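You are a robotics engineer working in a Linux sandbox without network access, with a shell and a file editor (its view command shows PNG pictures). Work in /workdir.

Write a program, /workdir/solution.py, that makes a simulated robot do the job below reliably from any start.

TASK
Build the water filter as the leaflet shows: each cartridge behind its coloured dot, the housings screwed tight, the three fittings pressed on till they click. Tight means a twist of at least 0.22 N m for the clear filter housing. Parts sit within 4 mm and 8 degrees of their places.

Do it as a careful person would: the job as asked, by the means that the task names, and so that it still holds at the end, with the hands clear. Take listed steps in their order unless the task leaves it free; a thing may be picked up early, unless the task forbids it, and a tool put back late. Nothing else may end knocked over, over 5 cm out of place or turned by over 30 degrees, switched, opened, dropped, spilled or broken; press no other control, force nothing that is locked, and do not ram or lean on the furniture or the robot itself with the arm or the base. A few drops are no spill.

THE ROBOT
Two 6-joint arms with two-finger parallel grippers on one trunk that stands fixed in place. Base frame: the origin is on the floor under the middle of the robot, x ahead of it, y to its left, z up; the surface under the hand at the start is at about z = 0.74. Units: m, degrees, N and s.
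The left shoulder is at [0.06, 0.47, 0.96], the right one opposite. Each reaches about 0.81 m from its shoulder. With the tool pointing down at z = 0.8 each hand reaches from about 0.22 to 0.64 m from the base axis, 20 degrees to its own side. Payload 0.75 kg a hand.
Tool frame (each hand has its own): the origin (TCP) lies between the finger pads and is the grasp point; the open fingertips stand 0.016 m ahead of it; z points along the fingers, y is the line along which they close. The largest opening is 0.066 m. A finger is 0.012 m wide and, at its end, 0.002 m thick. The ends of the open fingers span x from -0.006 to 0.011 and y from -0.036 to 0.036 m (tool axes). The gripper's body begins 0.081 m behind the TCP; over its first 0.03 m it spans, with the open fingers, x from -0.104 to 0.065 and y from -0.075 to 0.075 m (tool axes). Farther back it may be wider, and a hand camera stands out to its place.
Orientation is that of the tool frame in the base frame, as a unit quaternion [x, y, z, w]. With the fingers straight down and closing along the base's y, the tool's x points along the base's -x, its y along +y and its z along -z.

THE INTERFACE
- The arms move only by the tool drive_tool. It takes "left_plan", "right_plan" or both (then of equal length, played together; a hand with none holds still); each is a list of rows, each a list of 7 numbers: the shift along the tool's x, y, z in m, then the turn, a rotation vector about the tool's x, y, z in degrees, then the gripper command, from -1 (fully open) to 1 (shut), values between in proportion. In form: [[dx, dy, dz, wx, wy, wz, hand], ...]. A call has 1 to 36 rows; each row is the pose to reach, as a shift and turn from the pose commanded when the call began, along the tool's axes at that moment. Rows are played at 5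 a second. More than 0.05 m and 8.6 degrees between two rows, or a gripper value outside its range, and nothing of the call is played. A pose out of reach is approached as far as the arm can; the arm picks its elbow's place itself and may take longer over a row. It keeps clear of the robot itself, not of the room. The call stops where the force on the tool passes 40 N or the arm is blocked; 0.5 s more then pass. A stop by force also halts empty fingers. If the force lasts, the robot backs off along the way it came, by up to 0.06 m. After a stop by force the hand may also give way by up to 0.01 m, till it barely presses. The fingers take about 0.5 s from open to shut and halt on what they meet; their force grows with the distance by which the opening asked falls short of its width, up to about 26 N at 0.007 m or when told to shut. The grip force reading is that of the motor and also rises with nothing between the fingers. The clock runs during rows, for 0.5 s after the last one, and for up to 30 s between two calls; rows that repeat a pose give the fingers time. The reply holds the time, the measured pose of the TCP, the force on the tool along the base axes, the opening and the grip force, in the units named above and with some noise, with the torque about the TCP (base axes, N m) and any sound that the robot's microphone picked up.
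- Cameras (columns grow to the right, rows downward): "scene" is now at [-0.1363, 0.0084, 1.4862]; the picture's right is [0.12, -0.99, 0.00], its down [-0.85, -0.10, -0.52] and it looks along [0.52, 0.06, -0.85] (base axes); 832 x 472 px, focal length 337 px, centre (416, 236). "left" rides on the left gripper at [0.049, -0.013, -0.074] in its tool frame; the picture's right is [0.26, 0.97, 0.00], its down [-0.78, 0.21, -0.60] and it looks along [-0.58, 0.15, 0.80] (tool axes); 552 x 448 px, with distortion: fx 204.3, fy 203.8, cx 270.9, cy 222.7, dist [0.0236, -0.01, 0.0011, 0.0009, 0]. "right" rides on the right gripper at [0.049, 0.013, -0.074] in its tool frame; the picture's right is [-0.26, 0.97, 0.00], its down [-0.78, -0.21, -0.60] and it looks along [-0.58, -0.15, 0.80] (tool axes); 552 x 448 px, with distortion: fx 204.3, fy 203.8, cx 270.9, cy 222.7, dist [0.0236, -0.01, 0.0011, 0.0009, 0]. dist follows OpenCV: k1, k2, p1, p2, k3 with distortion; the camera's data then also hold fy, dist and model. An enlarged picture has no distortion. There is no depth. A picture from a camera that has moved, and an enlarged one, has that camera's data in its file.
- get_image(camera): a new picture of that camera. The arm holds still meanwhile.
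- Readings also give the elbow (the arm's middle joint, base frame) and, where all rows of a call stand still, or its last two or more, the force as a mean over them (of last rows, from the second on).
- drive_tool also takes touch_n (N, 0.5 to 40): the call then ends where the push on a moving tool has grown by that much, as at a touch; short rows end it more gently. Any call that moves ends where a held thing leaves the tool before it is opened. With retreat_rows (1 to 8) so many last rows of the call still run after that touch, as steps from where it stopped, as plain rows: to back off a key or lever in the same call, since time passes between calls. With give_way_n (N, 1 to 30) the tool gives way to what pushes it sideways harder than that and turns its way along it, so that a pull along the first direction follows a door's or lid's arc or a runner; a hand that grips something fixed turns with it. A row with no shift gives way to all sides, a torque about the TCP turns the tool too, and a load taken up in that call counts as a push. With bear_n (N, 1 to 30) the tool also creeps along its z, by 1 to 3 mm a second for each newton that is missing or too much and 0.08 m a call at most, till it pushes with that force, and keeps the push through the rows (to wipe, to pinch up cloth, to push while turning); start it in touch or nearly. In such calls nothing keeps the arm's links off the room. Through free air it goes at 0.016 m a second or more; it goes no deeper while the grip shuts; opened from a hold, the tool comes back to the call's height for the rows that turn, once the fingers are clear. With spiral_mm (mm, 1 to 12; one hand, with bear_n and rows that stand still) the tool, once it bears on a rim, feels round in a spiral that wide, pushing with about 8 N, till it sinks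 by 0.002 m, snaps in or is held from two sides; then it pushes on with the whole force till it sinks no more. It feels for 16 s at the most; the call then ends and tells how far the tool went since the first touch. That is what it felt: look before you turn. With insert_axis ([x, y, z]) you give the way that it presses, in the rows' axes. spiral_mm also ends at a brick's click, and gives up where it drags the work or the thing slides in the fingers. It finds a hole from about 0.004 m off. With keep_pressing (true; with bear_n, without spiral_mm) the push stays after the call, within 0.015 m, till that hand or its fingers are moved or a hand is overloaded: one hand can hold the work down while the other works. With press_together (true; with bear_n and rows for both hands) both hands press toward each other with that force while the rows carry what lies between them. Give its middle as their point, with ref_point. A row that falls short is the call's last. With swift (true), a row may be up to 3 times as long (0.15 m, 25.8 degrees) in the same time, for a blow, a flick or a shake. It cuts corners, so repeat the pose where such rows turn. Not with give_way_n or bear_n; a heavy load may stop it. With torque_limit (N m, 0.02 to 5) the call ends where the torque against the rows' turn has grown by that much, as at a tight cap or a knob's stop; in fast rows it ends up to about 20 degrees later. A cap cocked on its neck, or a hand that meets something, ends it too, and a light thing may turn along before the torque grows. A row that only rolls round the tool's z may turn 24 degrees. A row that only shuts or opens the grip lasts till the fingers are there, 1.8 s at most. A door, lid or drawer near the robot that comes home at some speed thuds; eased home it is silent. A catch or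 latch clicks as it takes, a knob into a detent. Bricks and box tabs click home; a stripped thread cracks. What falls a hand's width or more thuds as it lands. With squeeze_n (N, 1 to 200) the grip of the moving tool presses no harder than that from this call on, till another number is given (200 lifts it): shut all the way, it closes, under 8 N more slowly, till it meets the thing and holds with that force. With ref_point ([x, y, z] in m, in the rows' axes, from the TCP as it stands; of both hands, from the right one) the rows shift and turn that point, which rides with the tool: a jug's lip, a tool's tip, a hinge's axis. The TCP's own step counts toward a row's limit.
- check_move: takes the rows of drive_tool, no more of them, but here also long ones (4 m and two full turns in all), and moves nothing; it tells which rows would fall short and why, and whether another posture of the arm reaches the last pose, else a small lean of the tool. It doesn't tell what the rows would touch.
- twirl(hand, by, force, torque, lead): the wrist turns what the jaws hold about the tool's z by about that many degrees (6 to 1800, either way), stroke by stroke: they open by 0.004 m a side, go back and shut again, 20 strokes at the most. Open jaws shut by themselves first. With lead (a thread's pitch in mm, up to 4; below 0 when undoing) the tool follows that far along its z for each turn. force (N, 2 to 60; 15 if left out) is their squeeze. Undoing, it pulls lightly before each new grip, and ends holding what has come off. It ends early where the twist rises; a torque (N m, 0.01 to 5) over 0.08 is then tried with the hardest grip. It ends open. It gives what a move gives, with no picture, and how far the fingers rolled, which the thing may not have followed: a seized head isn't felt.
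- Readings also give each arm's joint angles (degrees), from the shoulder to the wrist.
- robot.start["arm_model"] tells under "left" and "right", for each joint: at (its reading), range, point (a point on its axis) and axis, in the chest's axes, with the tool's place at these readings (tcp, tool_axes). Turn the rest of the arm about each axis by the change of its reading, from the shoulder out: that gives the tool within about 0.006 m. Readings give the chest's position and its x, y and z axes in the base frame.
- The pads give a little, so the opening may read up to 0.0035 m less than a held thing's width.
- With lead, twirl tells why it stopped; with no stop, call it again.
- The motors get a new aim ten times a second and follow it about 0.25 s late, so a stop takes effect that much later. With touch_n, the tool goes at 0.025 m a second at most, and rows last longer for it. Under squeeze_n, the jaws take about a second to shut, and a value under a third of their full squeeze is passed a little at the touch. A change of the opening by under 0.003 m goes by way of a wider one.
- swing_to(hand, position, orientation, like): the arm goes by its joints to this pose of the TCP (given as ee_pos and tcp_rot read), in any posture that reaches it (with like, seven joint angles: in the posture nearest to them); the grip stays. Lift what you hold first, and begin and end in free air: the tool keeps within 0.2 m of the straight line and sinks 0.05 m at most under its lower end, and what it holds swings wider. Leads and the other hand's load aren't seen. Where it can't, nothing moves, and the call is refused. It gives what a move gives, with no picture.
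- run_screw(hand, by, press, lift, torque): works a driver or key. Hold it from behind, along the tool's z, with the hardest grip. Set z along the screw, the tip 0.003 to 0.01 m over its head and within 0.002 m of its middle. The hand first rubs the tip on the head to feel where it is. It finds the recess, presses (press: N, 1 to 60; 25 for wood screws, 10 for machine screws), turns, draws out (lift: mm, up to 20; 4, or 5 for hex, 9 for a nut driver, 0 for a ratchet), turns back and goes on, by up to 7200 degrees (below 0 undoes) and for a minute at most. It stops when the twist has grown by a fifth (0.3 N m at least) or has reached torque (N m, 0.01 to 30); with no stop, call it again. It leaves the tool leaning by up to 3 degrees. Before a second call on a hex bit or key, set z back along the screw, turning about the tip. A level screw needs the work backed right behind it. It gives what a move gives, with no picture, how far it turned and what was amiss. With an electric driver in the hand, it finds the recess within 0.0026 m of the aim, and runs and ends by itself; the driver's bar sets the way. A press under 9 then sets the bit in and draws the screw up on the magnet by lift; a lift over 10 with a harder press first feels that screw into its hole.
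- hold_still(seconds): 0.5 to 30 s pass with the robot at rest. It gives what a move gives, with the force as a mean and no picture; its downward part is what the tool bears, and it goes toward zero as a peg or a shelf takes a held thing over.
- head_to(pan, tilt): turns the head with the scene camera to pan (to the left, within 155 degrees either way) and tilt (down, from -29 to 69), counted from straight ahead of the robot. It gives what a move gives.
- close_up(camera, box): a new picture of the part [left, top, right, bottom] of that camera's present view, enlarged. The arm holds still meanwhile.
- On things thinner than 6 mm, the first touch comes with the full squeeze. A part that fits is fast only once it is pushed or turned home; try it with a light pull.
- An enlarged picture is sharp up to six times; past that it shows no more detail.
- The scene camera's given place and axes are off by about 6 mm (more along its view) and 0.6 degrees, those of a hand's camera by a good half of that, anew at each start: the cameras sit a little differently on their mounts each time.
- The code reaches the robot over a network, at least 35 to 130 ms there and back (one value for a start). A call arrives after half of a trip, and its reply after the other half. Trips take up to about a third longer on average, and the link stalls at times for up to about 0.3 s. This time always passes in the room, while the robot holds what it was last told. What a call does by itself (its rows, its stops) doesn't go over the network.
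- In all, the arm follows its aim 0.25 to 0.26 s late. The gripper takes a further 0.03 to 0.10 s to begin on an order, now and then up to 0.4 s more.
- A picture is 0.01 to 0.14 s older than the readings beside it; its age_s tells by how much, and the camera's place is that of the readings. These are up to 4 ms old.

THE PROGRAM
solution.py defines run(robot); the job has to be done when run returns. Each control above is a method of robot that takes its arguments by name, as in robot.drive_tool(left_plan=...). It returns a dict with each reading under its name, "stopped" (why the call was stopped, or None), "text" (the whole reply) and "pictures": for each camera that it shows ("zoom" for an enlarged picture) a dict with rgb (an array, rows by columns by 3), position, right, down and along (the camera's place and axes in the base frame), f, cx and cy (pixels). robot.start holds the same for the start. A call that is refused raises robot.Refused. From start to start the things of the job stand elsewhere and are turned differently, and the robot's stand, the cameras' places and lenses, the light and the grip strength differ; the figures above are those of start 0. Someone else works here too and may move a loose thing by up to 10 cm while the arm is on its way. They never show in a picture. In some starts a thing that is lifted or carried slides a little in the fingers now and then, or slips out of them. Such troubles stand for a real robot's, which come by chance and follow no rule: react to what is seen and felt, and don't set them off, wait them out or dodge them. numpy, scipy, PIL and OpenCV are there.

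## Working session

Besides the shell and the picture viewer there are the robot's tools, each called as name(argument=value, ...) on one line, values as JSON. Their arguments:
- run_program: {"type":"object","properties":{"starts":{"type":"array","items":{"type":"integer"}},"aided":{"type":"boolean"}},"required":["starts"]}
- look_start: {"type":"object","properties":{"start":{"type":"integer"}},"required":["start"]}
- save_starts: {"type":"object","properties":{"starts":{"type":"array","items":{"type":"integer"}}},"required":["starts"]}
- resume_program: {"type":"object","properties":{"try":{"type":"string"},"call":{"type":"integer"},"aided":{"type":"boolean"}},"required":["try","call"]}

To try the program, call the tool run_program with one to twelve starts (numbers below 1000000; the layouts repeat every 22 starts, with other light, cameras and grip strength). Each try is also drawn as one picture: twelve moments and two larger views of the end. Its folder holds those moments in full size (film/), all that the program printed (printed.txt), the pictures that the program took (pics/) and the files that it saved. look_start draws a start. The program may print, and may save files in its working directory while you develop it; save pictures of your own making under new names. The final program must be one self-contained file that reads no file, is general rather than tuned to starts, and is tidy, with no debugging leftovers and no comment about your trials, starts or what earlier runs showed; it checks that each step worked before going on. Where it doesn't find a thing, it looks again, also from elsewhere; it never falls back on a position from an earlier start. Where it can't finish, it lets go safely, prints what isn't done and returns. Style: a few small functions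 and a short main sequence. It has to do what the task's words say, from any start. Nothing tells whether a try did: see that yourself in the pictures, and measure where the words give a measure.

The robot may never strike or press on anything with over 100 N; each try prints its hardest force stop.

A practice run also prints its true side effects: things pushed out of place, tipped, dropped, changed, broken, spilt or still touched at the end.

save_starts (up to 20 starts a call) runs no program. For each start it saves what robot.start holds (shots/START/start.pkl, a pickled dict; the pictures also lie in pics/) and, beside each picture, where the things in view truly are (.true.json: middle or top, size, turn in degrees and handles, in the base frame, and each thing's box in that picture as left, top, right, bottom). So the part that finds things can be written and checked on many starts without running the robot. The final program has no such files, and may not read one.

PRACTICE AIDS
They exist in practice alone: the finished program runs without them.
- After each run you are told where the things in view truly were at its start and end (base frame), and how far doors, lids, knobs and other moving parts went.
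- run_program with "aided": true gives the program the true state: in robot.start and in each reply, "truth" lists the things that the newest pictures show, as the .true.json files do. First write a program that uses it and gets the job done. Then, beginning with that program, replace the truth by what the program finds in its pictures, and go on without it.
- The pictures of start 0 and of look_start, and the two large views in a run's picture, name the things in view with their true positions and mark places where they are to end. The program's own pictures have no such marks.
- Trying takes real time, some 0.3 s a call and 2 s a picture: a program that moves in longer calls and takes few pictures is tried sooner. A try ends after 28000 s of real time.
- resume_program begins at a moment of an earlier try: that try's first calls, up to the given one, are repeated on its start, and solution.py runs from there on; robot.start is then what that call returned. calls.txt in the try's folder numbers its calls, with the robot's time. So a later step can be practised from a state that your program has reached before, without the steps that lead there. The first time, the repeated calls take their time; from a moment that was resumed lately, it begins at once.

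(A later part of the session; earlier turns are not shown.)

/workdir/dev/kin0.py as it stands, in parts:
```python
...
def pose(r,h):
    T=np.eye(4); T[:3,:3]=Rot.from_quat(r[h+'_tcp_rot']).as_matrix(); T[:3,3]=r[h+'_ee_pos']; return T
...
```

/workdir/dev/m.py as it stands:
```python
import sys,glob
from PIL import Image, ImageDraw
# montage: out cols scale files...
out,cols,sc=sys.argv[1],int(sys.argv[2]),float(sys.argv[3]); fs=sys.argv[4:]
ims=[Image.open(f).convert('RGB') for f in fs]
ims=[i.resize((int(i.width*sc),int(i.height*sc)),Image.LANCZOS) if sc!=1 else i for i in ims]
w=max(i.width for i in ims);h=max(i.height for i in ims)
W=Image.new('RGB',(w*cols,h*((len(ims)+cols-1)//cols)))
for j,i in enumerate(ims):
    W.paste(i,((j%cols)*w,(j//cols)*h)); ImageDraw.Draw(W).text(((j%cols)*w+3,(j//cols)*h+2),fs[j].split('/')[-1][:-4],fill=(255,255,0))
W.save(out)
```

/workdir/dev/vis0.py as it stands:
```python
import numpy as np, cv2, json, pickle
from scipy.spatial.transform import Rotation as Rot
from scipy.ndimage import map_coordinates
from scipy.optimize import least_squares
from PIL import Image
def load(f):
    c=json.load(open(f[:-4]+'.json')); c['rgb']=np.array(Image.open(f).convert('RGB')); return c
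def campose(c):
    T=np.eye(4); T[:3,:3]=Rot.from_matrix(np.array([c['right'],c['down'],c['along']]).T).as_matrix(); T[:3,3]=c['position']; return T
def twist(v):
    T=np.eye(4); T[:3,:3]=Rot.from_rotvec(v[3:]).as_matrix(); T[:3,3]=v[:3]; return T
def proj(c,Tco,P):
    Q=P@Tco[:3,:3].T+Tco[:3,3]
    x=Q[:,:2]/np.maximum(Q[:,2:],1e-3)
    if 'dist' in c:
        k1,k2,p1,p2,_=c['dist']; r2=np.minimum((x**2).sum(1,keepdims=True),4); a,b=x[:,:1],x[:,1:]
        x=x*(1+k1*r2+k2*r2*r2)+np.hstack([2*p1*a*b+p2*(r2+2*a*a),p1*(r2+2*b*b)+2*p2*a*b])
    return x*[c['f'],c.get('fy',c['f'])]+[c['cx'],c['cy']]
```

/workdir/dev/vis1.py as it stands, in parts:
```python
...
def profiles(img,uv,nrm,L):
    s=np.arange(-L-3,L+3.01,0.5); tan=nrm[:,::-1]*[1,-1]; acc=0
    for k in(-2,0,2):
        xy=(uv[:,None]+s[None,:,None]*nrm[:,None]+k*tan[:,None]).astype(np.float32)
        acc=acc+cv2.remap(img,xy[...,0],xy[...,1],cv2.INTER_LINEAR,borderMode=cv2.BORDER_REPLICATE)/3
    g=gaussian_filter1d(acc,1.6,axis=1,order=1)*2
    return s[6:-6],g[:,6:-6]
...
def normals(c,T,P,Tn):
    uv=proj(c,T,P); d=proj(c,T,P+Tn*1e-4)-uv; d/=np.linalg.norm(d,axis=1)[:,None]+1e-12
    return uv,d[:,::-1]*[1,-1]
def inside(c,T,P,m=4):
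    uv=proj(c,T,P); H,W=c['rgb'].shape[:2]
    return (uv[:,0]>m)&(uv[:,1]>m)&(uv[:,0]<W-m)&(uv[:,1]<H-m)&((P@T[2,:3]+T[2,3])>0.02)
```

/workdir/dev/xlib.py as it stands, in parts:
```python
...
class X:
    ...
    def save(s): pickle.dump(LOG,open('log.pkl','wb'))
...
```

View /workdir/pics/a.png

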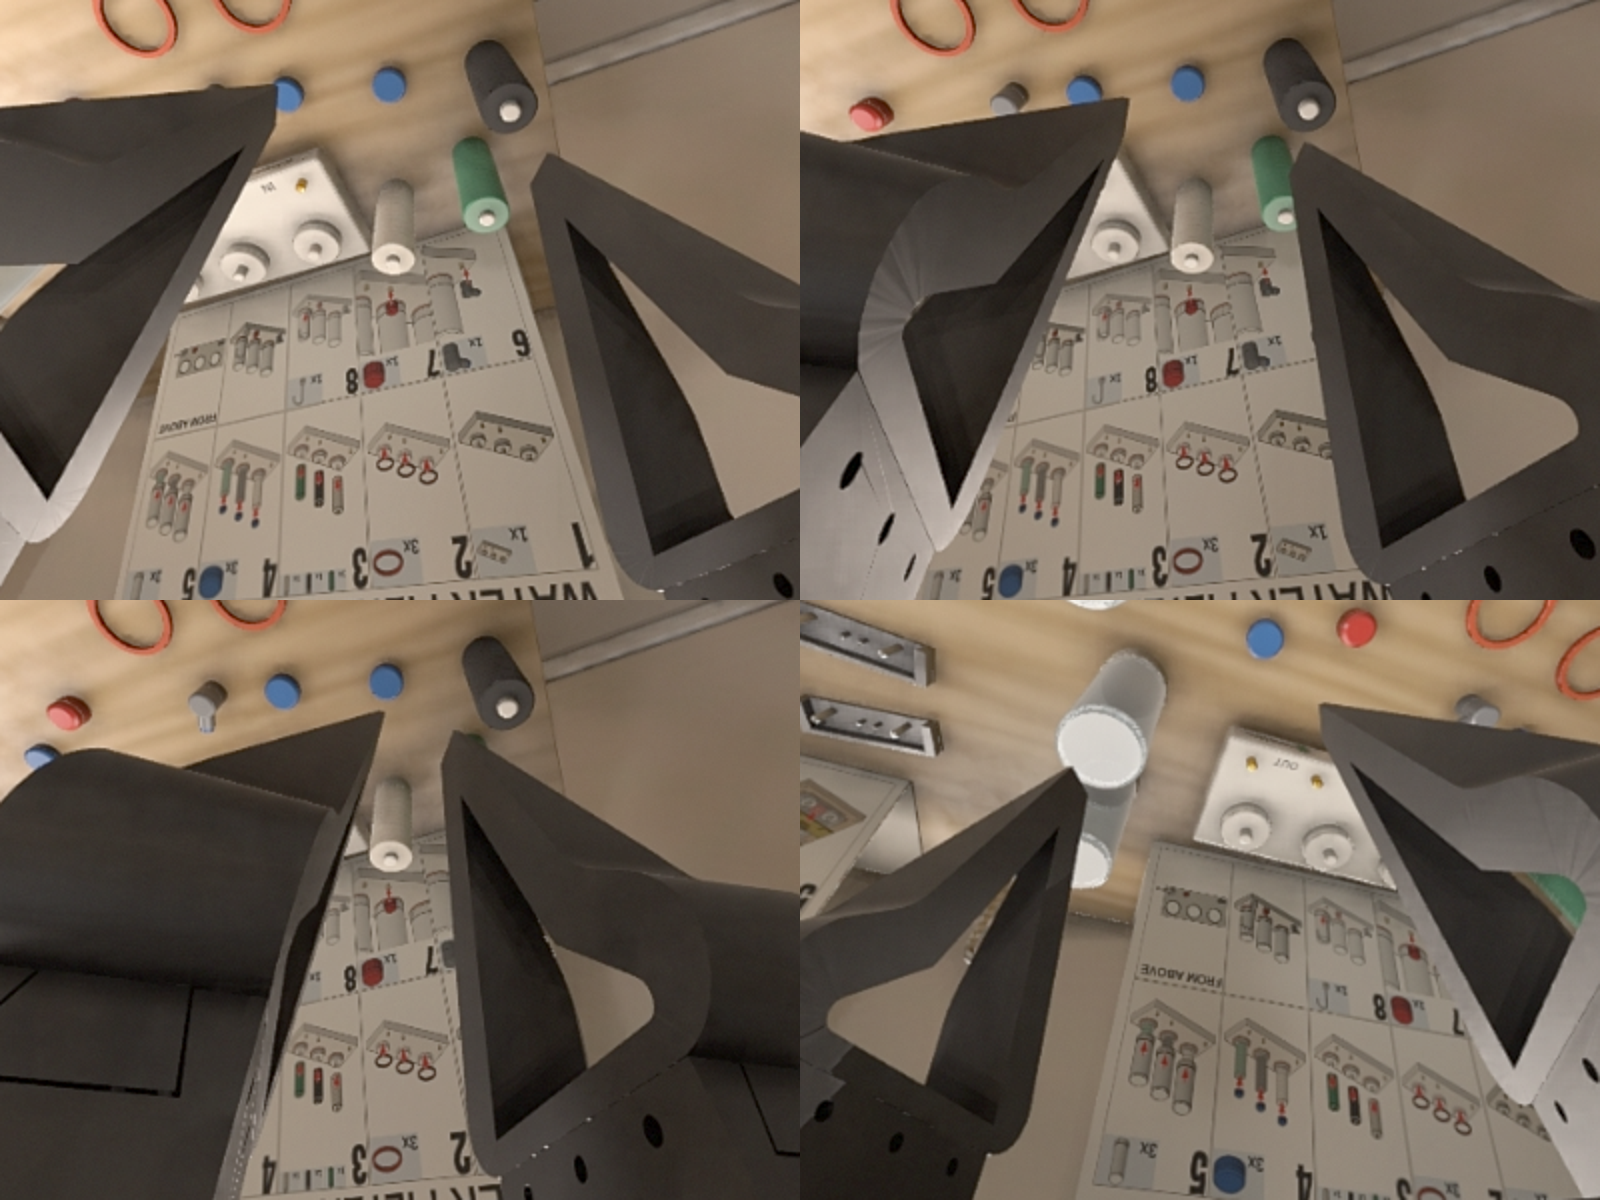

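```bash
cd /workdir; cat > dev/data.py <<'EOF'
import sys,glob,os; sys.path.insert(0,'dev')
from vis1 import *
from kin0 import *
def pics(run):
    """yield (camera, picture, last reading) of a run with log.pkl"""
    L=pickle.load(open(run+'/log.pkl','rb')); fs=[f for f in sorted(glob.glob(run+'/pics/*.png')) if not os.path.basename(f).startswith('000')]; r=L[0]; k=0
    for d in L[1:]:
        if 'left_ee_pos' in d: r=d
        for name in d['pics']:
            c=load(fs[k]); c['file']=fs[k]; k+=1; yield d['kw']['camera'],name,c,r,L[0]
EOF
cat > dev/fing.py <<'EOF'
from data import *
names='xn xf fx ox oy ty'.split(); g=np.array([6,-6,-20,18,12,2.])
def model(g,w):
    xn,xf,fx,ox,oy,ty=g/1000; P=[];T=[];I=[]
    for s in(1,-1):
        for k,(a,b,n) in enumerate((([xn,0,.016],[xf,0,.016],6),([xf,0,.016],[fx,0,-.035],25),([xn,ty,.016],[ox,oy,-.015],18))):
            a,b=[(np.array(p)+[0,w/2,0])*[1,s,1] for p in(a,b)]; t=(np.arange(n)[:,None]+1)/(n+1)
            P.append(a+(b-a)*t);T.append(np.tile((b-a)/np.linalg.norm(b-a),(n,1)));I+=[k+(s<0)*3]*n
    return np.vstack(P),np.vstack(T),np.array(I)
obs=[];M=[]
for st in(0,1,7,8,12,15):
    for h in('left','right'):
        o=[(c,r[h+'_gripper_width'],np.linalg.inv(pose(r,h))@campose(c)) for cam,name,c,r,s in pics('runs/007_start%d'%st) if name==h]
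        M.append(o[0][2]); 
        for c,w,_ in o: c['img']=np.log(c['rgb'].astype(np.float32)+10)*60; obs.append((len(M)-1,c,w))
print(M[0].round(4),M[1].round(4),sep='\n'); M0=[m.copy() for m in M]
if len(sys.argv)>1:
  k,c,w=obs[4*2]; 
  for uv,y in [((207,163),-1),((207,181),-1),((110,366),-1),((343,197),1),((335,212),1),((376,392),1)]:
    x=cv2.undistortPoints(np.array([[uv]],float),np.array([[c['f'],0,c['cx']],[0,c['fy'],c['cy']],[0,0,1]]),np.array(c['dist'],float)).ravel(); d=M[k][:3,:3]@np.r_[x,1]; p=M[k][:3,3]; print(p+d*(y*w/2-p[1])/d[1])
for it,L in enumerate([24,20,16,12,10,8,6,4,3,3,2,2]):
    rows=[];res=[];ws=[];ids=[]
    for k,c,w in obs:
        P,Tn,I=model(g,w); T=np.linalg.inv(M[k]); uv,n=normals(c,T,P,Tn)
        inner=np.sign(P[:,1]); mid=proj(c,T,np.c_[0*inner+.002,inner*(w/2+.004),P[:,2].clip(None,.008)]); n*=np.sign(((uv-mid)*n).sum(1))[:,None]
        s,gr=profiles(c['img'],uv,n,L); m=np.maximum(gr.mean(2),0); i=(m*np.exp(-(s/L)**2/2))[:,1:-1].argmax(1)+1; r=np.arange(len(m)); a,b,cc=m[r,i-1],m[r,i],m[r,i+1]
        d=s[i]+np.clip(0.25*(a-cc)/np.minimum(a-2*b+cc,-1e-9),-.5,.5); Jm=np.zeros((len(P),len(g)+6*len(M)))
        for j in range(len(g)):
            g2=g.copy(); g2[j]+=1e-3; Jm[:,j]=((proj(c,T,model(g2,w)[0])-uv)*n).sum(1)/1e-3
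        for j in range(6):
            v=np.zeros(6); v[j]=1e-6; Jm[:,len(g)+6*k+j]=((proj(c,np.linalg.inv(M[k]@twist(v)),P)-uv)*n).sum(1)/1e-6
        rows.append(Jm);res.append(d);ws.append(np.minimum(b/10,1)*inside(c,T,P));ids.append(I); c['dbg']=(uv,d)
    Jm,d,w0,I=np.vstack(rows),np.concatenate(res),np.concatenate(ws),np.concatenate(ids)
    pri=np.r_[np.full(len(g),.3),np.tile([1/.002]*3+[1/.004]*3,len(M))]; x=np.zeros(Jm.shape[1])
    cur=np.concatenate([np.zeros(len(g))]+[np.r_[(D:=np.linalg.inv(a)@b)[:3,3],Rot.from_matrix(D[:3,:3]).as_rotvec()] for a,b in zip(M0,M)])
    for _ in range(6):
        w=w0/(1+((d-Jm@x)/(L/3))**2); x=np.linalg.solve(Jm.T@(Jm*w[:,None])+np.diag(pri**2),Jm.T@(w*d)-pri**2*cur)
    g+=x[:len(g)]; M=[m@twist(x[len(g)+6*k:][:6]) for k,m in enumerate(M)]
print(dict(zip(names,g.round(2).tolist())))
for i in np.unique(I): print(i,'med %.2f mad %.2f'%(np.median(d[I==i]),np.median(abs(d[I==i]))),end=' | ')
print()
for a,b in zip(M0,M): print((b[:3,3]-a[:3,3])*1000,Rot.from_matrix(b[:3,:3]@a[:3,:3].T).as_rotvec(degrees=True))
pickle.dump(M,open('dev/mounts.pkl','wb'))
for j,q in enumerate((0,10,21,38)):
    c=obs[q][1]; im=cv2.resize(c['rgb'],None,fx=2,fy=2,interpolation=cv2.INTER_CUBIC)
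    for p,dd in zip(*c['dbg']): cv2.circle(im,tuple((p*2+1).astype(int)),2,(0,200,0) if abs(dd)<1 else (255,0,0),-1)
    Image.fromarray(im[250:800,150:950]).save('pics/f%d.png'%j)
EOF
sed -i '1i import sys; sys.path.insert(0,"dev")' dev/fing.py; python3 dev/fing.py 1; python3 dev/m.py pics/a.png 2 0.7 pics/f{0,1,2,3}.png
```

```text
[[ 0.26 -0.78 -0.58  0.05]
 [ 0.97  0.21  0.15 -0.01]
 [-0.   -0.6   0.8  -0.07]
 [ 0.    0.    0.    1.  ]]
[[-0.25 -0.78 -0.58  0.05]
 [ 0.97 -0.2  -0.15  0.01]
 [ 0.   -0.6   0.8  -0.07]
 [ 0.    0.    0.    1.  ]]
[ 0.01 -0.03  0.02]
[-0.   -0.03  0.02]
[-0.01 -0.03 -0.06]
[0.01 0.03 0.01]
[-0.    0.03  0.01]
[-0.01  0.03 -0.06]
{'xn': 7.87, 'xf': -2.46, 'fx': -6.67, 'ox': 14.3, 'oy': 14.66, 'ty': 1.74}
0 med -0.02 mad 0.23 | 1 med -0.19 mad 0.95 | 2 med 0.00 mad 0.10 | 3 med 0.06 mad 0.31 | 4 med -0.18 mad 0.87 | 5 med 0.02 mad 0.12 | 
[ 2.17  1.71 -2.57] [ 0.16 -0.06 -0.08]
[-0.65 -1.23 -1.17] [ 0.09 -0.11  0.05]
[-0.4  -0.39  0.45] [0.28 0.   0.02]
[ 6.78  2.98 -5.56] [-0.33  0.08  0.26]
[ 2.94 -1.84 -4.43] [0.1  0.15 0.08]
[ 0.96  0.43 -2.79] [ 0.05  0.04 -0.06]
[-5.88  0.38  1.46] [ 0.03 -0.01  0.08]
[-1.94 -0.48  4.59] [-0.04  0.2   0.02]
[ 0.77  2.21 -0.53] [-0.11 -0.2  -0.05]
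[-2.7   0.05  3.87] [ 0.06 -0.04 -0.16]
[ 0.31 -2.2  -0.62] [0.09 0.18 0.1 ]
[-2.32 -6.66  6.41] [ 0.49 -0.22 -0.77]
```

View /workdir/pics/a.png

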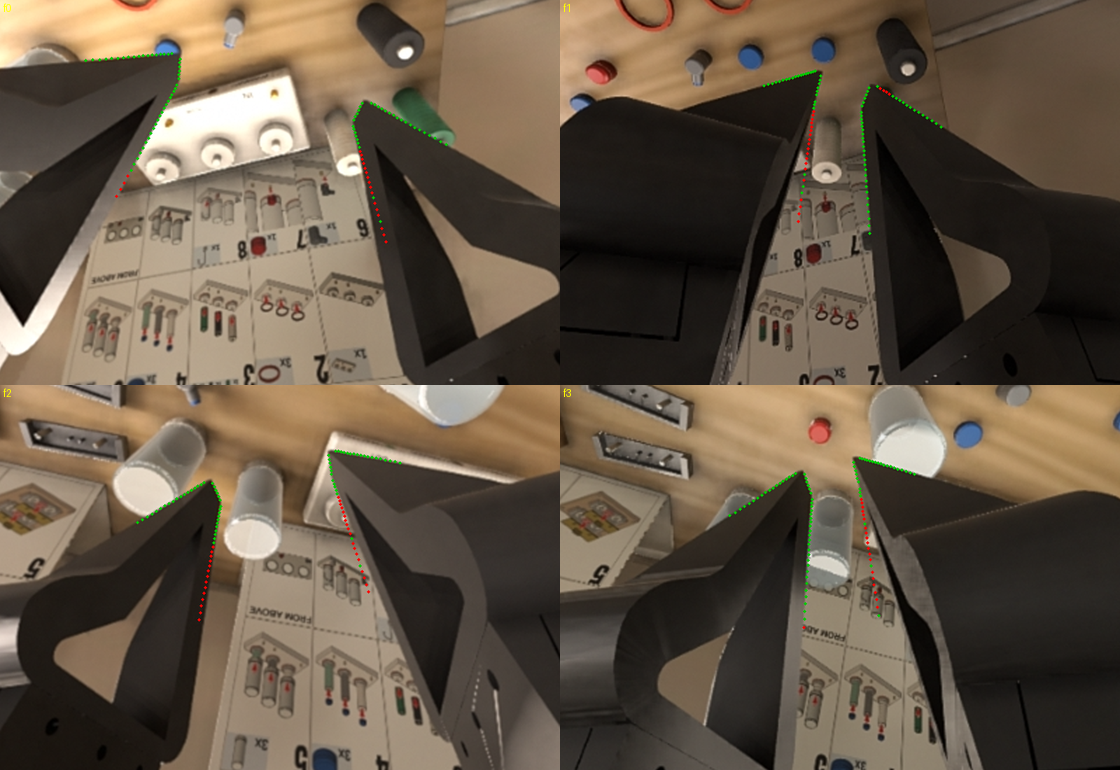

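```bash
cd /workdir; sed -i "s/names='xn xf fx ox oy ty'.split(); g=np.array(\[6,-6,-20,18,12,2.\])/names='xn xf fx ox oy ty fy y0'.split(); g=np.array([8,-2.5,-12,14.3,14.7,1.7,3,0])/; s/xn,xf,fx,ox,oy,ty=g/xn,xf,fx,ox,oy,ty,fy,y0=g/; s/(\[xn,0,.016\],\[xf,0,.016\],6),(\[xf,0,.016\],\[fx,0,-.035\],25)/([xn,y0,.016],[xf,y0,.016],6),([xf,y0,.016],[fx,fy,-.035],25)/" dev/fing.py; python3 dev/fing.py | tail -14;  python3 dev/m.py pics/a.png 2 0.7 pics/f{0,1,2,3}.png
```

```text
{'xn': 8.15, 'xf': -1.59, 'fx': -20.35, 'ox': 14.5, 'oy': 15.29, 'ty': 2.16, 'fy': 5.39, 'y0': 0.09}
0 med -0.05 mad 0.24 | 1 med -0.02 mad 0.25 | 2 med -0.04 mad 0.11 | 3 med 0.00 mad 0.19 | 4 med -0.00 mad 0.25 | 5 med 0.02 mad 0.13 | 
[ 2.53  1.36 -2.67] [ 0.04 -0.01 -0.1 ]
[-0.12 -1.57 -1.5 ] [-0.09 -0.1  -0.1 ]
[ 0.35 -1.05 -0.15] [ 0.05 -0.09 -0.06]
[ 7.86  3.42 -6.84] [-0.39 -0.04  0.33]
[ 3.97 -2.85 -5.51] [-0.21  0.03 -0.1 ]
[ 1.62  1.09 -3.32] [ 0.28  0.01 -0.01]
[-5.5   0.04  1.15] [-0.07  0.06  0.07]
[-1.42 -0.63  4.3 ] [-0.13  0.22 -0.1 ]
[-5.57  2.18 18.13] [-0.13 -0.1  -0.31]
[-2.09  0.14  3.47] [ 0.04 -0.06 -0.2 ]
[ 0.85 -2.44 -1.09] [0.01 0.22 0.13]
[-2.41 -5.85  6.85] [ 0.58 -0.01 -0.5 ]
```

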